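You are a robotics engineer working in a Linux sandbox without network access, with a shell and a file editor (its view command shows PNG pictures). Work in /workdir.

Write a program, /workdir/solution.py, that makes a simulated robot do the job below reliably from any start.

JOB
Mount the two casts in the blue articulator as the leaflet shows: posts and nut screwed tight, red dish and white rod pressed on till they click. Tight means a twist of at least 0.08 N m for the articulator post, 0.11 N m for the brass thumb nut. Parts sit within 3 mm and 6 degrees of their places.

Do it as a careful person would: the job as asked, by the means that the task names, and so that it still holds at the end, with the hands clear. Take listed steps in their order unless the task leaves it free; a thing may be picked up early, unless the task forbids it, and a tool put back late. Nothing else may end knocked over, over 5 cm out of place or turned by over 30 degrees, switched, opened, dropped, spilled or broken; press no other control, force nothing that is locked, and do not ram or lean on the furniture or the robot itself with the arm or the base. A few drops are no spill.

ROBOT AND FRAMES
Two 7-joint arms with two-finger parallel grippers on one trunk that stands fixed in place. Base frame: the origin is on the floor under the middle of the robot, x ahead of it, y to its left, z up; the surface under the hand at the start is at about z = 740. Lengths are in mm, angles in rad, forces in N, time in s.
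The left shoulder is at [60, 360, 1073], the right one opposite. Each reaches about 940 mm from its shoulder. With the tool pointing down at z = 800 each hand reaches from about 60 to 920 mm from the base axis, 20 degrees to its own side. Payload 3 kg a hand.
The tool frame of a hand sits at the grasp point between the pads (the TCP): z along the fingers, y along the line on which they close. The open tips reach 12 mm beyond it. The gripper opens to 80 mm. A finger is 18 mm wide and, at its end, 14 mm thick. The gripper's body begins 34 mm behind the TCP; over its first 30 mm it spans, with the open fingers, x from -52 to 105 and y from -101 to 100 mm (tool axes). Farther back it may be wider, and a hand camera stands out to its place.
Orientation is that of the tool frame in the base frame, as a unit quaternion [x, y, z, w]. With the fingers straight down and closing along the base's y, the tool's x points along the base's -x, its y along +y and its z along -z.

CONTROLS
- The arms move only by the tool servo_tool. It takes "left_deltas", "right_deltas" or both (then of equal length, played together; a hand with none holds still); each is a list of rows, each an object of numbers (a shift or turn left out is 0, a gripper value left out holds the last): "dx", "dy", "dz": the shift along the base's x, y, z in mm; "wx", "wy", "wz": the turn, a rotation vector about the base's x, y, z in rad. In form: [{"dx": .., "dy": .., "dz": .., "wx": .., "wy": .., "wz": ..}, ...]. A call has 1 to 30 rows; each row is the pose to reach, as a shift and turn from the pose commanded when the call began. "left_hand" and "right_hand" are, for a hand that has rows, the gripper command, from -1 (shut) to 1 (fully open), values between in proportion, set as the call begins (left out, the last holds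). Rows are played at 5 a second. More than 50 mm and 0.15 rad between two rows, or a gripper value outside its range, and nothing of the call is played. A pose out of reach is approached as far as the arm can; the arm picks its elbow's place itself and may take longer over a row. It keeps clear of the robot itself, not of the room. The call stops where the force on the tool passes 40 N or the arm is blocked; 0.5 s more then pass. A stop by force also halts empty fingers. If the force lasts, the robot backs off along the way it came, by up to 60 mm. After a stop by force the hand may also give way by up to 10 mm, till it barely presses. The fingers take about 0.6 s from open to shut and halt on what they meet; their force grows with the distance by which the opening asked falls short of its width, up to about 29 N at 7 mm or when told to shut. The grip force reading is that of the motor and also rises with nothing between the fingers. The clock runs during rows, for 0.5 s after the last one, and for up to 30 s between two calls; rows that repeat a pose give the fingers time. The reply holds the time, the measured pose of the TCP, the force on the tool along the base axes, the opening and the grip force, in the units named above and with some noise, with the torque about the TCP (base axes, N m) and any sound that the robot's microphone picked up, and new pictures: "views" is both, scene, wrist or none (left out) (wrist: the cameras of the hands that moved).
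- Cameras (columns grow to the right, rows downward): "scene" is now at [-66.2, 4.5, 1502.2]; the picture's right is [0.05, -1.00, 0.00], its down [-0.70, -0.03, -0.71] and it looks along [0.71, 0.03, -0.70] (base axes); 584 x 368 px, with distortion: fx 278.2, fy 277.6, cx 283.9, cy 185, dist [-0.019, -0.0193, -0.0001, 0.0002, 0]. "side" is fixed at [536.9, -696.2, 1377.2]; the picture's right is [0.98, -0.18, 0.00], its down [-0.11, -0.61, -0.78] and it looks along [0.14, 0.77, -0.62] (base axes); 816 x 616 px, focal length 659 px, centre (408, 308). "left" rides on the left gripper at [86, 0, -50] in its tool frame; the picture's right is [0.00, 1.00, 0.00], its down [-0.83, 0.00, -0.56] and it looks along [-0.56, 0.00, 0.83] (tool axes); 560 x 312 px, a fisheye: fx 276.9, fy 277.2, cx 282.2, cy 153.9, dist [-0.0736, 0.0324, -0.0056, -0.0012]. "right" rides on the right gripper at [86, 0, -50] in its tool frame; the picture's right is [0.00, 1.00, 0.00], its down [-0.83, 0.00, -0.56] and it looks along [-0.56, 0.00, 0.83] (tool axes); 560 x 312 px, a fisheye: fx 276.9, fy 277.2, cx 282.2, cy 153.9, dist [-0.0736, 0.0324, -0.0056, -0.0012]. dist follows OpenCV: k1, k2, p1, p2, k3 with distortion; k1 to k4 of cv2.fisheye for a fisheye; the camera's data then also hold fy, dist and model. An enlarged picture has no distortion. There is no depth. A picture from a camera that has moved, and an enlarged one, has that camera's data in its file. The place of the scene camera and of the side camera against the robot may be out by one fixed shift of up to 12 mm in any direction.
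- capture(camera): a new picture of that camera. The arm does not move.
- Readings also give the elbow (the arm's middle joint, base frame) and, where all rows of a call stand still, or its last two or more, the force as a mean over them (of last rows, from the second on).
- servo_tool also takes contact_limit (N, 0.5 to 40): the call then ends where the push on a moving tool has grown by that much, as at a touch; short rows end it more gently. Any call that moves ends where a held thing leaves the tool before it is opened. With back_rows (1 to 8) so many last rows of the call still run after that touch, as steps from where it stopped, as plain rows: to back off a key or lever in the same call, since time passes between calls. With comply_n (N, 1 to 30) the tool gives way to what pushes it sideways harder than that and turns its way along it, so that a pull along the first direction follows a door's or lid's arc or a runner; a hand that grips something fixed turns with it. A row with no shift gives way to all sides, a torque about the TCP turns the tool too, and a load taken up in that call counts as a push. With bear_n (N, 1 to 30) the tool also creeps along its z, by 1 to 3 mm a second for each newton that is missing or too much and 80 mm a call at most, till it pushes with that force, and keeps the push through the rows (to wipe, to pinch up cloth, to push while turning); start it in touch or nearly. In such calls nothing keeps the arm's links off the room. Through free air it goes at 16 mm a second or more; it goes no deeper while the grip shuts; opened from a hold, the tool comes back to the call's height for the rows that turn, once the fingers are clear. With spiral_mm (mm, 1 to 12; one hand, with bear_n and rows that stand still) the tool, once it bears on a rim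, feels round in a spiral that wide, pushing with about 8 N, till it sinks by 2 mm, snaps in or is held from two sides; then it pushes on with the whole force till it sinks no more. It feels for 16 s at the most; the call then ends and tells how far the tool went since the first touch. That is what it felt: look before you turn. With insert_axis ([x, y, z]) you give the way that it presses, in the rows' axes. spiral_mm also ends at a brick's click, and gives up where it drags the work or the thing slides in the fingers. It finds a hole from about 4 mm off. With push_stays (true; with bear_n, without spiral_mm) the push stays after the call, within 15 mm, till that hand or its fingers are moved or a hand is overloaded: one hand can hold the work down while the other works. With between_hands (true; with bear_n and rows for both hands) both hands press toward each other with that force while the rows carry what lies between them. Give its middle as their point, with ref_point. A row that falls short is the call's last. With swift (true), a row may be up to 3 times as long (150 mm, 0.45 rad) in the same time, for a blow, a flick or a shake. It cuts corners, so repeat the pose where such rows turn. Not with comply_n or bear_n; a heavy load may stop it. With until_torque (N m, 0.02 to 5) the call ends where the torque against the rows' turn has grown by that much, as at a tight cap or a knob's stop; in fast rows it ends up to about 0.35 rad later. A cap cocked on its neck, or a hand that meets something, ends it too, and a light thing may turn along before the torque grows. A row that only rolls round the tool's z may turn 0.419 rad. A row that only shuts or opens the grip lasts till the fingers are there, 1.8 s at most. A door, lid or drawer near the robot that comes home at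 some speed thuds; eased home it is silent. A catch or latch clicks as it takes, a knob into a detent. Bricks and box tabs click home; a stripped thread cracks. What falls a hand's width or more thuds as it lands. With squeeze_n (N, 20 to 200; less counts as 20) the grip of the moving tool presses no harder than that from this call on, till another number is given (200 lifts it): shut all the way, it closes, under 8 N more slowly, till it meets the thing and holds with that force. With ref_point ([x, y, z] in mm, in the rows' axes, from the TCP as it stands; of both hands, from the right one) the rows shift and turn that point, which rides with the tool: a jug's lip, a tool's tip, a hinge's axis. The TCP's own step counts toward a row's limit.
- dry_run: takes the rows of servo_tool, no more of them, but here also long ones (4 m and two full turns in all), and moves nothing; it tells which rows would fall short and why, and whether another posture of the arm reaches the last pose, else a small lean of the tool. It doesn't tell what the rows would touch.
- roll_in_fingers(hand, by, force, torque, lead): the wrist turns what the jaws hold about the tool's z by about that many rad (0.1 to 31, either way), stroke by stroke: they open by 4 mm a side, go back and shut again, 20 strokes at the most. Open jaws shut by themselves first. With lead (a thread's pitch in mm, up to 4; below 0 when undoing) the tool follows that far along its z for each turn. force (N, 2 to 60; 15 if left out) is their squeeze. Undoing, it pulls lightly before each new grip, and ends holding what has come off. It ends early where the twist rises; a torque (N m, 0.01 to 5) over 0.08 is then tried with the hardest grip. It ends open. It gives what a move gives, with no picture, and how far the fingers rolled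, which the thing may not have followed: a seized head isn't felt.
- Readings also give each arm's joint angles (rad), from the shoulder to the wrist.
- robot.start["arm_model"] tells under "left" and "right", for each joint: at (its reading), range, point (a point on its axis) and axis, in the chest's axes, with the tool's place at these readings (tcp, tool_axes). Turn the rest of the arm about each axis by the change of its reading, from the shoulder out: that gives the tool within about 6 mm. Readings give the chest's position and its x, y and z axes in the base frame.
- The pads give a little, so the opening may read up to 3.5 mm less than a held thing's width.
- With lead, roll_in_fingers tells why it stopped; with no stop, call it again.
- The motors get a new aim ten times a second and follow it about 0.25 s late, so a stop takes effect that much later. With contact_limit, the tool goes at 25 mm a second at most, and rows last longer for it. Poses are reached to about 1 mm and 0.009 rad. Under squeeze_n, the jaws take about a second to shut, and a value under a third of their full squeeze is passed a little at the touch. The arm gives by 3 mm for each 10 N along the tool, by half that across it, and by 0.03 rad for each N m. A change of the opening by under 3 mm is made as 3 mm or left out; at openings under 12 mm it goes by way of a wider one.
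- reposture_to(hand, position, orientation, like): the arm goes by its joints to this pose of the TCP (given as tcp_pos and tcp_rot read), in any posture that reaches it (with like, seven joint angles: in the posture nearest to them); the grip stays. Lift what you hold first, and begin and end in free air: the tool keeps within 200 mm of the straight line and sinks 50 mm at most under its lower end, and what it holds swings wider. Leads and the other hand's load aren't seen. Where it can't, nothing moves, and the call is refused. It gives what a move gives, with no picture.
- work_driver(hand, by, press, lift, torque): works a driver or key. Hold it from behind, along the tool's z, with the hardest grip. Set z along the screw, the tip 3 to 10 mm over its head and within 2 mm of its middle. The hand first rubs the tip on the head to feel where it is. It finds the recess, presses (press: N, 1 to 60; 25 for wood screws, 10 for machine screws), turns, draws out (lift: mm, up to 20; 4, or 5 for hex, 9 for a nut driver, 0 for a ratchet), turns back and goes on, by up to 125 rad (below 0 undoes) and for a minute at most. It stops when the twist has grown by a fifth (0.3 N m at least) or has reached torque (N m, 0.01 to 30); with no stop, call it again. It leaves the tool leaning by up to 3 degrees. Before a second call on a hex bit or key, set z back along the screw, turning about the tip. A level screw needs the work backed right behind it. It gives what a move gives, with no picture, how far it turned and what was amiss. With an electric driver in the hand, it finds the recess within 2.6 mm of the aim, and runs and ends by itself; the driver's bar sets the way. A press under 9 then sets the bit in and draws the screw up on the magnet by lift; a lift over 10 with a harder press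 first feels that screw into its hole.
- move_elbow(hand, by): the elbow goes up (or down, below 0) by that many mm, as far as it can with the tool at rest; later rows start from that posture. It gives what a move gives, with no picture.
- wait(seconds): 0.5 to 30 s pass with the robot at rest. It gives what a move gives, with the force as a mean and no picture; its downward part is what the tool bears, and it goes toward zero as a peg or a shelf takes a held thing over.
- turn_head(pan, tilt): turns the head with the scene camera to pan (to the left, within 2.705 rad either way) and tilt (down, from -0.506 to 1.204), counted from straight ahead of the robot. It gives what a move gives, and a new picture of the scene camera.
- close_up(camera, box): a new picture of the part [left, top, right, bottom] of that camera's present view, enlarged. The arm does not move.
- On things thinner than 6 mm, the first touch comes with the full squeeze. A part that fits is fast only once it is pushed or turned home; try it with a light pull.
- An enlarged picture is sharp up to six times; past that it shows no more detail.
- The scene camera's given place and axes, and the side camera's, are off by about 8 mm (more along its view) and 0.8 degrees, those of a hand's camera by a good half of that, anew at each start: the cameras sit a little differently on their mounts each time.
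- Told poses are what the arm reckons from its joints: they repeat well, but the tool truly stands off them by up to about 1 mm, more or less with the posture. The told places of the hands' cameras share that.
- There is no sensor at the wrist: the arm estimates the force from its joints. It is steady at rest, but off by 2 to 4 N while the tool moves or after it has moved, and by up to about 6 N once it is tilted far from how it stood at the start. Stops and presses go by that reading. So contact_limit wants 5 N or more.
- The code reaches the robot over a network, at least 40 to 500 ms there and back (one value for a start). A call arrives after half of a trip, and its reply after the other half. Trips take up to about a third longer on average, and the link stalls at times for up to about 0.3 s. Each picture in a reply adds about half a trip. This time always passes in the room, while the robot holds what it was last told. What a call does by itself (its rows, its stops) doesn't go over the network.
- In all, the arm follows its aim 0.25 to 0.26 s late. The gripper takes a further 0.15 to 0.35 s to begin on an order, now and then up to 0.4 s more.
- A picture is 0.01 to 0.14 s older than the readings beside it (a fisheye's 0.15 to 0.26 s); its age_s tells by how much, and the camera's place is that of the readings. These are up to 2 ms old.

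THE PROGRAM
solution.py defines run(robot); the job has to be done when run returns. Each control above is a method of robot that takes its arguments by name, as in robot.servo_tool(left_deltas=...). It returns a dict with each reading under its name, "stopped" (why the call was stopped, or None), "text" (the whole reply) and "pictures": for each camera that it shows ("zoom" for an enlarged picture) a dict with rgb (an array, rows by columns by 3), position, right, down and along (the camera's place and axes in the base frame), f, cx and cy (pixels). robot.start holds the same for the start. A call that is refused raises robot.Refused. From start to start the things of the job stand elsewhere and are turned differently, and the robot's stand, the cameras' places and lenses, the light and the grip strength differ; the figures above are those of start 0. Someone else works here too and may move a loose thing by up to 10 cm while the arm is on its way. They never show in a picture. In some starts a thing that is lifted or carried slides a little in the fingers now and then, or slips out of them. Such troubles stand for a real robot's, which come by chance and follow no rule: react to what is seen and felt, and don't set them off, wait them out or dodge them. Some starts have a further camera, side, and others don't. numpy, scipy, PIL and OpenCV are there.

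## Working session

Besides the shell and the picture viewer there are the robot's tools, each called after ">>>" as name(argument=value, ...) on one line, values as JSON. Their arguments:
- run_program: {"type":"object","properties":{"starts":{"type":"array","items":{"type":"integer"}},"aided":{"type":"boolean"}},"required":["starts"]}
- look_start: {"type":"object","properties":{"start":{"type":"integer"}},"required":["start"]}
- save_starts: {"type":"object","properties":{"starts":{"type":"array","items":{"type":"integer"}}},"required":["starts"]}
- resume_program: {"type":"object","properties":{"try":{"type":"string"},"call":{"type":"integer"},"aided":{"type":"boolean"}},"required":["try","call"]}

Start 0 reads:
time: 0.0
left_tcp_pos: [504.9, 240.9, 1051.3]
left_tcp_rot: [0.0, 1.0, 0.0, 0.0]
left_ft_force: [0.0, 0.0, 0.0]
left_ft_torque: [0.0, 0.0, 0.0]
left_gripper_width: 80.0
left_finger_force: 0.0
left_joint angles: [0.117, -0.239, 0.14, 2.386, 0.04, 0.993, 0.23]
left_elbow: [63.0, 347.8, 1398.9]
right_tcp_pos: [519.9, -202.9, 1000.4]
right_tcp_rot: [0.001, 1.0, 0.001, 0.0]
right_ft_force: [0.0, 0.0, 0.0]
right_ft_torque: [0.0, 0.0, 0.0]
right_gripper_width: 80.0
right_finger_force: 0.2
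right_joint angles: [0.237, -0.093, 0.091, 2.374, 0.012, 0.859, 0.321]
right_elbow: [109.1, -340.1, 1395.1]
chest position: [0.1, -0.2, 1073.0]
chest axes: [[1.0, 0.0, 0.0], [0.0, 1.0, 0.0], [0.0, 0.0, 1.0]]
head pan, tilt: [0.045, 0.775]
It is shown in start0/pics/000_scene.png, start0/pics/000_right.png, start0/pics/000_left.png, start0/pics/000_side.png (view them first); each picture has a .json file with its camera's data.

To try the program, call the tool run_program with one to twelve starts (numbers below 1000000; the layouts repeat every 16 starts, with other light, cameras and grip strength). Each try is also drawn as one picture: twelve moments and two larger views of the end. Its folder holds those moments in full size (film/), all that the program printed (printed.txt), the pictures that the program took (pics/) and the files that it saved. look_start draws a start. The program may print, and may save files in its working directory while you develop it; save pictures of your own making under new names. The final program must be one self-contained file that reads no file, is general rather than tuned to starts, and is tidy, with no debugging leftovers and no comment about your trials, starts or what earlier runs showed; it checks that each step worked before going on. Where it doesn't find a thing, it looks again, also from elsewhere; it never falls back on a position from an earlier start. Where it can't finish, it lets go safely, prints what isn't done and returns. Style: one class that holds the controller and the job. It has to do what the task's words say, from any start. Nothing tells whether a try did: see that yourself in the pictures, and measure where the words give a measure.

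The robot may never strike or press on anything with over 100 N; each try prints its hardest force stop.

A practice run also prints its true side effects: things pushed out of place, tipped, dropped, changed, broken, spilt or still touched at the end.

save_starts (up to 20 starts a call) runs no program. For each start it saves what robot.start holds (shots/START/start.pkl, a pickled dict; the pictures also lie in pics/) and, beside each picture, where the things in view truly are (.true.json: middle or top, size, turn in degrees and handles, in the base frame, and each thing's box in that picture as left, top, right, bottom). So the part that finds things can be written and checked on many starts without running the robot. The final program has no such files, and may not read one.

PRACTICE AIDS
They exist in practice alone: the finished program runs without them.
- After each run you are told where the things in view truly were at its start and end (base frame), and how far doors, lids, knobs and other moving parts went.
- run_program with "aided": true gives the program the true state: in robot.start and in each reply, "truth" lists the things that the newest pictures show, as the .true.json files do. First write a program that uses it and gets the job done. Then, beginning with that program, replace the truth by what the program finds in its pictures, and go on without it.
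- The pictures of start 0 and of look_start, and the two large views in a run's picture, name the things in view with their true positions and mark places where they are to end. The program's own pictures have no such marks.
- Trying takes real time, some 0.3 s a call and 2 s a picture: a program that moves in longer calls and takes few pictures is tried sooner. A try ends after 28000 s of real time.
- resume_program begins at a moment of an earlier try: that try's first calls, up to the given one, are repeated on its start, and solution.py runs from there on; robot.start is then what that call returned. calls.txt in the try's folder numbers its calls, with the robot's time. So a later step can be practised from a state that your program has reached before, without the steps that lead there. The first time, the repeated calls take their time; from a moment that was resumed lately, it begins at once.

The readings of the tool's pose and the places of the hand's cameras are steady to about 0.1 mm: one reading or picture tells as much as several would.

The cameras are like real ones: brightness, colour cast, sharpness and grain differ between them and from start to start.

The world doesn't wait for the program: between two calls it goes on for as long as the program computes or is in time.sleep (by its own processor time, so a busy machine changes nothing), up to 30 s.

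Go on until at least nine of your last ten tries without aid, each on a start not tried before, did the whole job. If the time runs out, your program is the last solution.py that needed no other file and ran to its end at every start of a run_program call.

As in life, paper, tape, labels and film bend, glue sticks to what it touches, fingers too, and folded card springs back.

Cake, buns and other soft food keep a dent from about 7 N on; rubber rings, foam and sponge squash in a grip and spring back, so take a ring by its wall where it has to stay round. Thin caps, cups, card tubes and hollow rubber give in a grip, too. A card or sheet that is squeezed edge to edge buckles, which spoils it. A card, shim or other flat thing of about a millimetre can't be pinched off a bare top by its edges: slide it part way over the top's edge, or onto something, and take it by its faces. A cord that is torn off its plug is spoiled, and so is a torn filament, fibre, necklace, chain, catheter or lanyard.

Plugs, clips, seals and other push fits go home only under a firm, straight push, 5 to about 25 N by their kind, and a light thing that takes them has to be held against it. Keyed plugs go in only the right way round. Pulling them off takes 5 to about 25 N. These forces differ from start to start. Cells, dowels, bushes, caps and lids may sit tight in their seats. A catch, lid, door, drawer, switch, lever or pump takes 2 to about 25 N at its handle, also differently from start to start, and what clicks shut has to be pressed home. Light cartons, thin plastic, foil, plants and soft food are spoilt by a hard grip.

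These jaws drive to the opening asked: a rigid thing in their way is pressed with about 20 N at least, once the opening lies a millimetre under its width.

```bash
cd /workdir; ls -laR . | head -60; cat start0/pics/*.json; nproc; free -g; python3 -c "import sys, numpy, scipy, cv2, PIL; print(sys.version, numpy.__version__, scipy.__version__, cv2.__version__)"
```

```text
.:
total 16
drwxr-xr-x  4 agent agent 4096 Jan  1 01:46 .
drwxr-xr-x 22 root  root  4096 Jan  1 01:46 ..
drwxr-xr-x  2 agent agent 4096 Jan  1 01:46 pics
drwxr-xr-x  3 agent agent 4096 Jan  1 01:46 start0

./pics:
total 8
drwxr-xr-x 2 agent agent 4096 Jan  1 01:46 .
drwxr-xr-x 4 agent agent 4096 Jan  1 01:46 ..

./start0:
total 12
drwxr-xr-x 3 agent agent 4096 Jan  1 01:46 .
drwxr-xr-x 4 agent agent 4096 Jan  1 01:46 ..
drwxr-xr-x 2 agent agent 4096 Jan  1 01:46 pics

./start0/pics:
total 1564
drwxr-xr-x 2 agent agent   4096 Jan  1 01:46 .
drwxr-xr-x 3 agent agent   4096 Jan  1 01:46 ..
-rw-r--r-- 1 agent agent    267 Jan  1  1970 000_left.json
-rw-r--r-- 1 agent agent 305833 Jan  1  1970 000_left.png
-rw-r--r-- 1 agent agent    272 Jan  1  1970 000_right.json
-rw-r--r-- 1 agent agent 242666 Jan  1  1970 000_right.png
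-rw-r--r-- 1 agent agent    271 Jan  1  1970 000_scene.json
-rw-r--r-- 1 agent agent 321291 Jan  1  1970 000_scene.png
-rw-r--r-- 1 agent agent    194 Jan  1  1970 000_side.json
-rw-r--r-- 1 agent agent 698414 Jan  1  1970 000_side.png
{"position": [418.8, 240.7, 1102.2], "right": [0.0, 1.0, 0.0012], "down": [0.8259, -0.0006, 0.5637], "along": [0.5637, 0.001, -0.8259], "f": 276.9, "cx": 282.2, "cy": 153.9, "fy": 277.2, "dist": [-0.0736, 0.0324, -0.0056, -0.0012], "model": "fisheye", "age_s": 0.185}{"position": [433.8, -203.0, 1050.4], "right": [0.0026, 1.0, 0.0025], "down": [0.8259, -0.0035, 0.5639], "along": [0.5639, 0.0006, -0.8259], "f": 276.9, "cx": 282.2, "cy": 153.9, "fy": 277.2, "dist": [-0.0736, 0.0324, -0.0056, -0.0012], "model": "fisheye", "age_s": 0.174}{"position": [-66.2, 4.5, 1502.2], "right": [0.046, -0.9989, 0.0], "down": [-0.699, -0.0322, -0.7144], "along": [0.7136, 0.0328, -0.6998], "f": 278.2, "cx": 283.9, "cy": 185.0, "fy": 277.6, "dist": [-0.019, -0.0193, -0.0001, 0.0002, 0], "model": "radial", "age_s": 0.043}{"position": [536.9, -696.2, 1377.2], "right": [0.9831, -0.183, 0.0], "down": [-0.1144, -0.6145, -0.7806], "along": [0.1429, 0.7674, -0.625], "f": 659.0, "cx": 408.0, "cy": 308.0, "age_s": 0.06}2
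               total        used        free      shared  buff/cache   available
Mem:               3           0           3           0           0           3
Swap:              0           0           0
3.13.15 (main, Aug  5 2026, 12:25:43) [GCC 15.3.0] 2.3.5 1.16.1 4.12.0
```

View /workdir/start0/pics/000_scene.png

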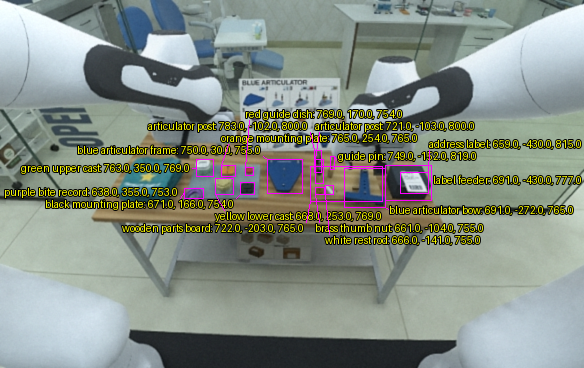

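View /workdir/start0/pics/000_side.png

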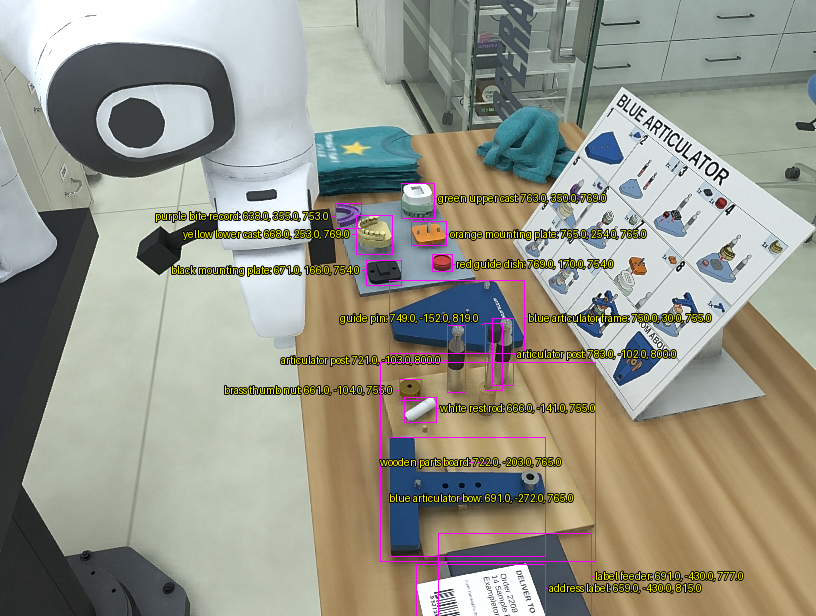

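View /workdir/start0/pics/000_left.png

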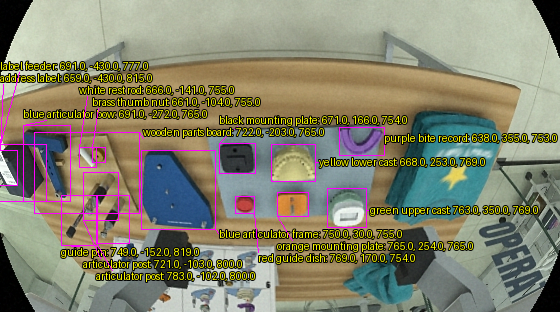

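View /workdir/start0/pics/000_right.png

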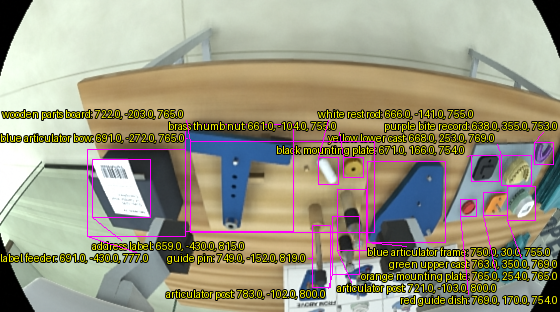

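>>> save_starts(starts=[0,1,2,3,4,5,6,7,8,9,10,11,12,13,14,15])

```text
shots/0: start.pkl, pics/000_scene.true.json, pics/000_right.true.json, pics/000_left.true.json, pics/000_side.true.json
shots/1: start.pkl, pics/000_scene.true.json, pics/000_right.true.json, pics/000_left.true.json, pics/000_side.true.json
shots/2: start.pkl, pics/000_scene.true.json, pics/000_right.true.json, pics/000_left.true.json, pics/000_side.true.json
shots/3: start.pkl, pics/000_scene.true.json, pics/000_right.true.json, pics/000_left.true.json, pics/000_side.true.json
shots/4: start.pkl, pics/000_scene.true.json, pics/000_right.true.json, pics/000_left.true.json, pics/000_side.true.json
shots/5: start.pkl, pics/000_scene.true.json, pics/000_right.true.json, pics/000_left.true.json, pics/000_side.true.json
shots/6: start.pkl, pics/000_scene.true.json, pics/000_right.true.json, pics/000_left.true.json, pics/000_side.true.json
shots/7: start.pkl, pics/000_scene.true.json, pics/000_right.true.json, pics/000_left.true.json, pics/000_side.true.json
shots/8: start.pkl, pics/000_scene.true.json, pics/000_right.true.json, pics/000_left.true.json, pics/000_side.true.json
shots/9: start.pkl, pics/000_scene.true.json, pics/000_right.true.json, pics/000_left.true.json, pics/000_side.true.json
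shots/10: start.pkl, pics/000_scene.true.json, pics/000_right.true.json, pics/000_left.true.json, pics/000_side.true.json
shots/11: start.pkl, pics/000_scene.true.json, pics/000_right.true.json, pics/000_left.true.json, pics/000_side.true.json
shots/12: start.pkl, pics/000_scene.true.json, pics/000_right.true.json, pics/000_left.true.json, pics/000_side.true.json
shots/13: start.pkl, pics/000_scene.true.json, pics/000_right.true.json, pics/000_left.true.json, pics/000_side.true.json
shots/14: start.pkl, pics/000_scene.true.json, pics/000_right.true.json, pics/000_left.true.json, pics/000_side.true.json
shots/15: start.pkl, pics/000_scene.true.json, pics/000_right.true.json, pics/000_left.true.json, pics/000_side.true.json
```

```bash
cd /workdir; cat > solution.py <<'EOF'
import numpy as np
def run(robot):
    s = robot.start
    for k,v in s.items():
        if k not in ('pictures',):
            print(k, ':', v)
    r = robot.close_up(camera='scene', box=[232,72,344,142])
    print(r['text'])
    print({k:v for k,v in r['pictures']['zoom'].items() if k!='rgb'}, r['pictures']['zoom']['rgb'].shape)
    robot.close_up(camera='side', box=[500,80,816,420])
    robot.close_up(camera='side', box=[560,100,700,240])
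    robot.close_up(camera='side', box=[660,160,800,300])
    robot.close_up(camera='side', box=[520,180,660,320])
    robot.close_up(camera='side', box=[600,250,740,390])
    robot.close_up(camera='side', box=[325,170,475,295])
    robot.close_up(camera='side', box=[385,270,535,400])
    robot.close_up(camera='side', box=[380,360,600,570])
EOF
```

```text
(no output)
```

>>> run_program(starts=[0], aided=true)

```text
start 0: the program ran to its end; ended at 1 s after 9 calls; force stops 0; side effects: none; picture: runs/002_start0/film.png
truly, at the start (base frame, mm): blue articulator frame middle [750.0, 30.0, 755.0], turned -90.0 degrees; black mounting plate middle [671.0, 166.0, 754.0], turned -87.0 degrees; yellow lower cast middle [668.0, 253.0, 769.0], turned -87.0 degrees; purple bite record middle [638.0, 355.0, 753.0], turned 88.0 degrees; green upper cast middle [763.0, 350.0, 769.0], turned -87.0 degrees; orange mounting plate middle [765.0, 254.0, 765.0], turned -87.0 degrees; blue articulator bow middle [691.0, -272.0, 765.0], turned 81.0 degrees; guide pin middle [749.0, -152.0, 819.0], turned -89.0 degrees; articulator post middle [721.0, -103.0, 800.0], turned -89.0 degrees; articulator post middle [783.0, -102.0, 800.0], turned -89.0 degrees; red guide dish middle [769.0, 170.0, 754.0], turned -87.0 degrees; brass thumb nut middle [661.0, -104.0, 755.0], turned -89.0 degrees; white rest rod middle [666.0, -141.0, 755.0], turned -60.0 degrees; address label middle [659.0, -430.0, 815.0], turned -90.0 degrees; wooden parts board middle [722.0, -203.0, 765.0], turned -89.0 degrees; label feeder middle [691.0, -430.0, 777.0], turned -90.0 degrees
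truly, at the end (base frame, mm): blue articulator frame middle [750.0, 30.0, 755.0], turned -90.0 degrees; black mounting plate middle [671.0, 166.0, 754.0], turned -87.0 degrees; yellow lower cast middle [668.0, 253.0, 769.0], turned -87.0 degrees; purple bite record middle [638.0, 355.0, 753.0], turned 88.0 degrees; green upper cast middle [763.0, 350.0, 769.0], turned -87.0 degrees; orange mounting plate middle [765.0, 254.0, 765.0], turned -87.0 degrees; blue articulator bow middle [691.0, -272.0, 765.0], turned 81.0 degrees; guide pin middle [749.0, -152.0, 819.0], turned -89.0 degrees; articulator post middle [721.0, -103.0, 800.0], turned -89.0 degrees; articulator post middle [783.0, -102.0, 800.0], turned -89.0 degrees; red guide dish middle [769.0, 170.0, 754.0], turned -87.0 degrees; brass thumb nut middle [661.0, -104.0, 755.0], turned -89.0 degrees; white rest rod middle [666.0, -141.0, 755.0], turned -60.0 degrees; address label middle [659.0, -430.0, 815.0], turned -90.0 degrees; wooden parts board middle [722.0, -203.0, 765.0], turned -89.0 degrees; label feeder middle [691.0, -430.0, 777.0], turned -90.0 degrees
 755.0], 'size': [27.0, 27.0, 14.0], 'yaw': -89.0, 'tilt': 0, 'foot_top_z': [748.0, 762.0]}, {'name': 'white rest rod', 'centre': [666.0, -141.0, 755.0], 'size': [14.0, 14.0, 44.0], 'yaw': -60.0, 'tilt': 90, 'foot_top_z': [747.0, 763.0]}, {'name': 'address label', 'centre': [659.0, -430.0, 815.0], 'size': [66.0, 102.0, 0.0], 'yaw': -90.0, 'tilt': 0, 'foot_top_z': [814.0, 816.0]}, {'name': 'wooden parts board', 'centre': [722.0, -203.0, 765.0], 'size': [260.0, 190.0, 50.0], 'yaw': -89.0, 'tilt': 0, 'foot_top_z': [740.0, 790.0]}, {'name': 'label feeder', 'centre': [691.0, -430.0, 777.0], 'size': [120.0, 118.0, 75.0], 'yaw': -90.0, 'tilt': 0, 'foot_top_z':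 [740.0, 815.0]}]
arm_model : {'left': {'at': [0.11641, -0.23876, 0.1398, 2.38604, 0.03944, 0.99239, 0.23073], 'range': [[-2.86234, 2.86234], [-1.72788, 1.72788], [-2.86234, 2.86234], [0.10472, 3.03687], [-2.86234, 2.86234], [-0.57596, 3.12414], [-3.64774, 2.07694]], 'point': [[60.0, 360.0, 0.0], [60.0, 360.0, 0.0], [-14.2, 368.7, 307.0], [63.3, 348.0, 326.4], [419.4, 261.0, 185.4], [419.4, 261.0, 185.4], [505.1, 240.9, 78.4]], 'axis': [[0.0, 0.0, -1.0], [0.1162, 0.9932, 0.0], [0.2349, -0.0275, -0.9716], [0.2496, 0.9678, 0.033], [-0.8151, 0.1916, 0.5467], [0.2288, 0.9735, 0.0], [0.0, 0.0, 1.0]], 'slides': [False, False, False, False, False, False, False], 'tcp': [505.1, 240.9, -21.6], 'tool_axes': [[-1.0, 0.0002, 0.0], [0.0002, 1.0, 0.0], [0.0, 0.0, -1.0]]}, 'right': {'at': [0.23789, -0.09303, 0.09006, 2.37435, 0.01257, 0.85905, 0.32149], 'range': [[-2.86234, 2.86234], [-1.72788, 1.72788], [-2.86234, 2.86234], [0.10472, 3.03687], [-2.86234, 2.86234], [-0.57596, 3.12414], [-3.64774, 2.07694]], 'point': [[60.0, -360.0, 0.0], [60.0, -360.0, 0.0], [31.5, -366.9, 314.6], [109.3, -340.4, 322.3], [436.2, -231.0, 134.2], [436.2, -231.0, 134.2], [519.8, -203.2, 27.3]], 'axis': [[0.0, 0.0, 1.0], [-0.2356, 0.9719, 0.0], [-0.0902, -0.0219, 0.9957], [-0.3217, 0.9468, -0.0084], [0.7192, 0.2386, -0.6525], [-0.3139, 0.9494, 0.0012], [0.0004, 0.0014, -1.0]], 'slides': [False, False, False, False, False, False, False], 'tcp': [519.9, -203.1, -72.7], 'tool_axes': [[-1.0, 0.0021, -0.0004], [0.0021, 1.0, 0.0014], [0.0004, 0.0014, -1.0]]}}
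5.19 times; it has an f, cx and cy of its own
{'position': array([ -66.3,    4.5, 1502.2]), 'right': array([ 0.046 , -0.9989,  0.    ]), 'down': array([-0.699 , -0.0322, -0.7144]), 'along': array([ 0.7136,  0.0328, -0.6998]), 'f': 1443.3, 'cx': 270.4, 'cy': 593.0, 'age_s': 0.046} (372, 584, 3)
```

```bash
cd /workdir; ls -R runs | head -60; cat runs/002_start0/printed.txt | cut -c1-6000 | head -60; cat runs/002_start0/calls.txt
```

```text
runs:
002_start0

runs/002_start0:
calls.txt
film
film.png
pics
printed.txt
solution.py

runs/002_start0/film:
00_0s.png
01_0s.png
02_0s.png
03_0s.png
04_0s.png
05_0s.png
06_1s.png
07_1s.png
08_1s.png
09_1s.png
10_1s.png
11_1s.png

runs/002_start0/pics:
000_left.json
000_left.png
000_right.json
000_right.png
000_scene.json
000_scene.png
000_side.json
000_side.png
001_zoom.json
001_zoom.png
002_zoom.json
002_zoom.png
003_zoom.json
003_zoom.png
004_zoom.json
004_zoom.png
005_zoom.json
005_zoom.png
006_zoom.json
006_zoom.png
007_zoom.json
007_zoom.png
008_zoom.json
008_zoom.png
009_zoom.json
009_zoom.png
stopped : None
text : time: 0.0
left_tcp_pos: [504.9, 240.9, 1051.3]
left_tcp_rot: [0.0, 1.0, 0.0, 0.0]
left_ft_force: [0.0, 0.0, 0.0]
left_ft_torque: [0.0, 0.0, 0.0]
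left_gripper_width: 80.0
left_finger_force: 0.0
left_joint angles: [0.117, -0.239, 0.14, 2.386, 0.04, 0.993, 0.23]
left_elbow: [63.0, 347.8, 1398.9]
right_tcp_pos: [519.9, -202.9, 1000.4]
right_tcp_rot: [0.001, 1.0, 0.001, 0.0]
right_ft_force: [0.0, 0.0, 0.0]
right_ft_torque: [0.0, 0.0, 0.0]
right_gripper_width: 80.0
right_finger_force: 0.2
right_joint angles: [0.237, -0.093, 0.091, 2.374, 0.012, 0.859, 0.321]
right_elbow: [109.1, -340.1, 1395.1]
chest position: [0.1, -0.2, 1073.0]
chest axes: [[1.0, 0.0, 0.0], [0.0, 1.0, 0.0], [0.0, 0.0, 1.0]]
head pan, tilt: [0.045, 0.775]
time : 0.0
left_tcp_pos : [504.9, 240.9, 1051.3]
left_tcp_rot : [0.0, 1.0, 0.0, 0.0]
left_ft_force : [0.0, 0.0, 0.0]
left_ft_torque : [0.0, 0.0, 0.0]
left_gripper_width : 80.0
left_finger_force : 0.0
left_joint angles : [0.117, -0.239, 0.14, 2.386, 0.04, 0.993, 0.23]
left_elbow : [63.0, 347.8, 1398.9]
right_tcp_pos : [519.9, -202.9, 1000.4]
right_tcp_rot : [0.001, 1.0, 0.001, 0.0]
right_ft_force : [0.0, 0.0, 0.0]
right_ft_torque : [0.0, 0.0, 0.0]
right_gripper_width : 80.0
right_finger_force : 0.2
right_joint angles : [0.237, -0.093, 0.091, 2.374, 0.012, 0.859, 0.321]
right_elbow : [109.1, -340.1, 1395.1]
chest position : [0.1, -0.2, 1073.0]
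chest axes : [[1.0, 0.0, 0.0], [0.0, 1.0, 0.0], [0.0, 0.0, 1.0]]
head pan, tilt : [0.045, 0.775]
truth : [{'name': 'blue articulator frame', 'centre': [750.0, 30.0, 755.0], 'size': [144.0, 180.0, 30.0], 'yaw': -90.0, 'tilt': 0, 'foot_top_z': [740.0, 770.0]}, {'name': 'black mounting plate', 'centre': [671.0, 166.0, 754.0], 'size': [52.0, 52.0, 13.0], 'yaw': -87.0, 'tilt': 0, 'foot_top_z': [748.0, 761.0]}, {'name': 'yellow lower cast', 'centre': [668.0, 253.0, 769.0], 'size': [67.0, 57.0, 43.0], 'yaw': -87.0, 'tilt': 0, 'foot_top_z': [748.0, 791.0]}, {'name': 'purple bite record', 'centre': [638.0, 355.0, 753.0], 'size': [71.0, 45.0, 10.0], 'yaw': 88.0, 'tilt': 0, 'foot_top_z': [748.0, 758.0]}, {'name': 'green upper cast', 'centre': [763.0, 350.0, 769.0], 'size': [67.0, 57.0, 43.0], 'yaw': -87.0, 'tilt': 0, 'foot_top_z': [748.0, 791.0]}, {'name': 'orange mounting plate', 'centre': [765.0, 254.0, 765.0], 'size': [52.0, 52.0, 34.0], 'yaw': -87.0, 'tilt': 0, 'foot_top_z': [748.0, 782.0]}, {'name': 'blue articulator bow', 'centre': [691.0, -272.0, 765.0], 'size': [140.0, 169.0, 34.0], 'yaw': 81.0, 'tilt': 0, 'foot_top_z': [748.0, 782.0]}, {'name': 'guide pin', 'centre': [749.0, -152.0, 819.0], 'size': [16.0, 16.0, 141.0], 'yaw': -89.0, 'tilt': 1, 'foot_top_z': [748.0, 889.0]}, {'name': 'articulator post', 'centre': [721.0, -103.0, 800.0], 'size': [20.0, 20.0, 105.0], 'yaw': -89.0, 'tilt': 0, 'foot_top_z': [748.0, 853.0]}, {'name': 'articulator post', 'centre': [783.0, -102.0, 800.0], 'size': [20.0, 20.0, 105.0], 'yaw': -89.0, 'tilt': 0, 'foot_top_z': [748.0, 853.0]}, {'name': 'red guide dish', 'centre': [769.0, 170.0, 754.0], 'size': [32.0, 32.0, 13.0], 'yaw': -87.0, 'tilt': 0, 'foot_top_z': [748.0, 761.0]}, {'name': 'brass thumb nut', 'centre': [661.0, -104.0, 755.0], 'size':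 [27.0, 27.0, 14.0], 'yaw': -89.0, 'tilt': 0, 'foot_top_z': [748.0, 762.0]}, {'name': 'white rest rod', 'centre': [666.0, -141.0, 755.0], 'size': [14.0, 14.0, 44.0], 'yaw': -60.0, 'tilt': 90, 'foot_top_z': [747.0, 763.0]}, {'name': 'address label', 'centre': [659.0, -430.0, 815.0], 'size': [66.0, 102.0, 0.0], 'yaw': -90.0, 'tilt': 0, 'foot_top_z': [814.0, 816.0]}, {'name': 'wooden parts board', 'centre': [722.0, -203.0, 765.0], 'size': [260.0, 190.0, 50.0], 'yaw': -89.0, 'tilt': 0, 'foot_top_z': [740.0, 790.0]}, {'name': 'label feeder', 'centre': [691.0, -430.0, 777.0], 'size': [120.0, 118.0, 75.0], 'yaw': -90.0, 'tilt': 0, 'foot_top_z': [740.0, 815.0]}]
arm_model : {'left': {'at': [0.11641, -0.23876, 0.1398, 2.38604, 0.03944, 0.99239, 0.23073], 'range': [[-2.86234, 2.86234], [-1.72788, 1.72788], [-2.86234, 2.86234], [0.10472, 3.03687], [-2.86234, 2.86234], [-0.57596, 3.12414], [-3.64774, 2.07694]], 'point': [[60.0, 360.0, 0.0], [60.0, 360.0, 0.0], [-14.2, 368.7, 307.0], [63.3, 348.0, 326.4], [419.4, 261.0, 185.4], [419.4, 261.0, 185.4], [505.1, 240.9, 78.4]], 'axis': [[0.0, 0.0, -1.0], [0.1162, 0.9932, 0.0], [0.2349, -0.0275, -0.9716], [0.2496, 0.9678, 0.033], [-0.8151, 0.1916, 0.5467], [0.2288, 0.9735, 0.0], [0.0, 0.0, 1.0]], 'slides': [False, False, False, False, False, False, False], 'tcp': [505.1, 240.9, -21.6], 'tool_axes': [[-1.0, 0.0002, 0.0], [0.0002, 1.0, 0.0], [0.0, 0.0, -1.0]]}, 'right': {'at': [0.23789, -0.09303, 0.09006, 2.37435, 0.01257, 0.85905, 0.32149], 'range': [[-2.86234, 2.86234], [-1.72788, 1.72788], [-2.86234, 2.86234], [0.10472, 3.03687], [-2.86234, 2.86234], [-0.57596, 3.12414], [-3.64774, 2.07694]], 'point': [[60.0, -360.0, 0.0], [60.0, -360.0, 0.0], [31.5, -366.9, 314.6], [109.3, -340.4, 322.3], [436.2, -231.0, 134.2], [436.2, -231.0, 134.2], [519.8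, -203.2, 27.3]], 'axis': [[0.0, 0.0, 1.0], [-0.2356, 0.9719, 0.0], [-0.0902, -0.0219, 0.9957], [-0.3217, 0.9468, -0.0084], [0.7192, 0.2386, -0.6525], [-0.3139, 0.9494, 0.0012], [0.0004, 0.0014, -1.0]], 'slides': [False, False, False, False, False, False, False], 'tcp': [519.9, -203.1, -72.7], 'tool_axes': [[-1.0, 0.0021, -0.0004], [0.0021, 1.0, 0.0014], [0.0004, 0.0014, -1.0]]}}
5.19 times; it has an f, cx and cy of its own
{'position': array([ -66.3,    4.5, 1502.2]), 'right': array([ 0.046 , -0.9989,  0.    ]), 'down': array([-0.699 , -0.0322, -0.7144]), 'along': array([ 0.7136,  0.0328, -0.6998]), 'f': 1443.3, 'cx': 270.4, 'cy': 593.0, 'age_s': 0.046} (372, 584, 3)
1 0.1 s close_up
2 0.2 s close_up
3 0.3 s close_up
4 0.4 s close_up
5 0.5 s close_up
6 0.6 s close_up
7 0.7 s close_up
8 0.8 s close_up
9 0.9 s close_up
```

View /workdir/runs/002_start0/pics/001_zoom.png

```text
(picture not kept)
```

View /workdir/runs/002_start0/pics/002_zoom.png

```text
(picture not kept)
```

View /workdir/runs/002_start0/pics/007_zoom.png

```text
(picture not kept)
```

View /workdir/runs/002_start0/pics/008_zoom.png

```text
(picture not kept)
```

View /workdir/runs/002_start0/pics/009_zoom.png

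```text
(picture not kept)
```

View /workdir/runs/002_start0/film.png

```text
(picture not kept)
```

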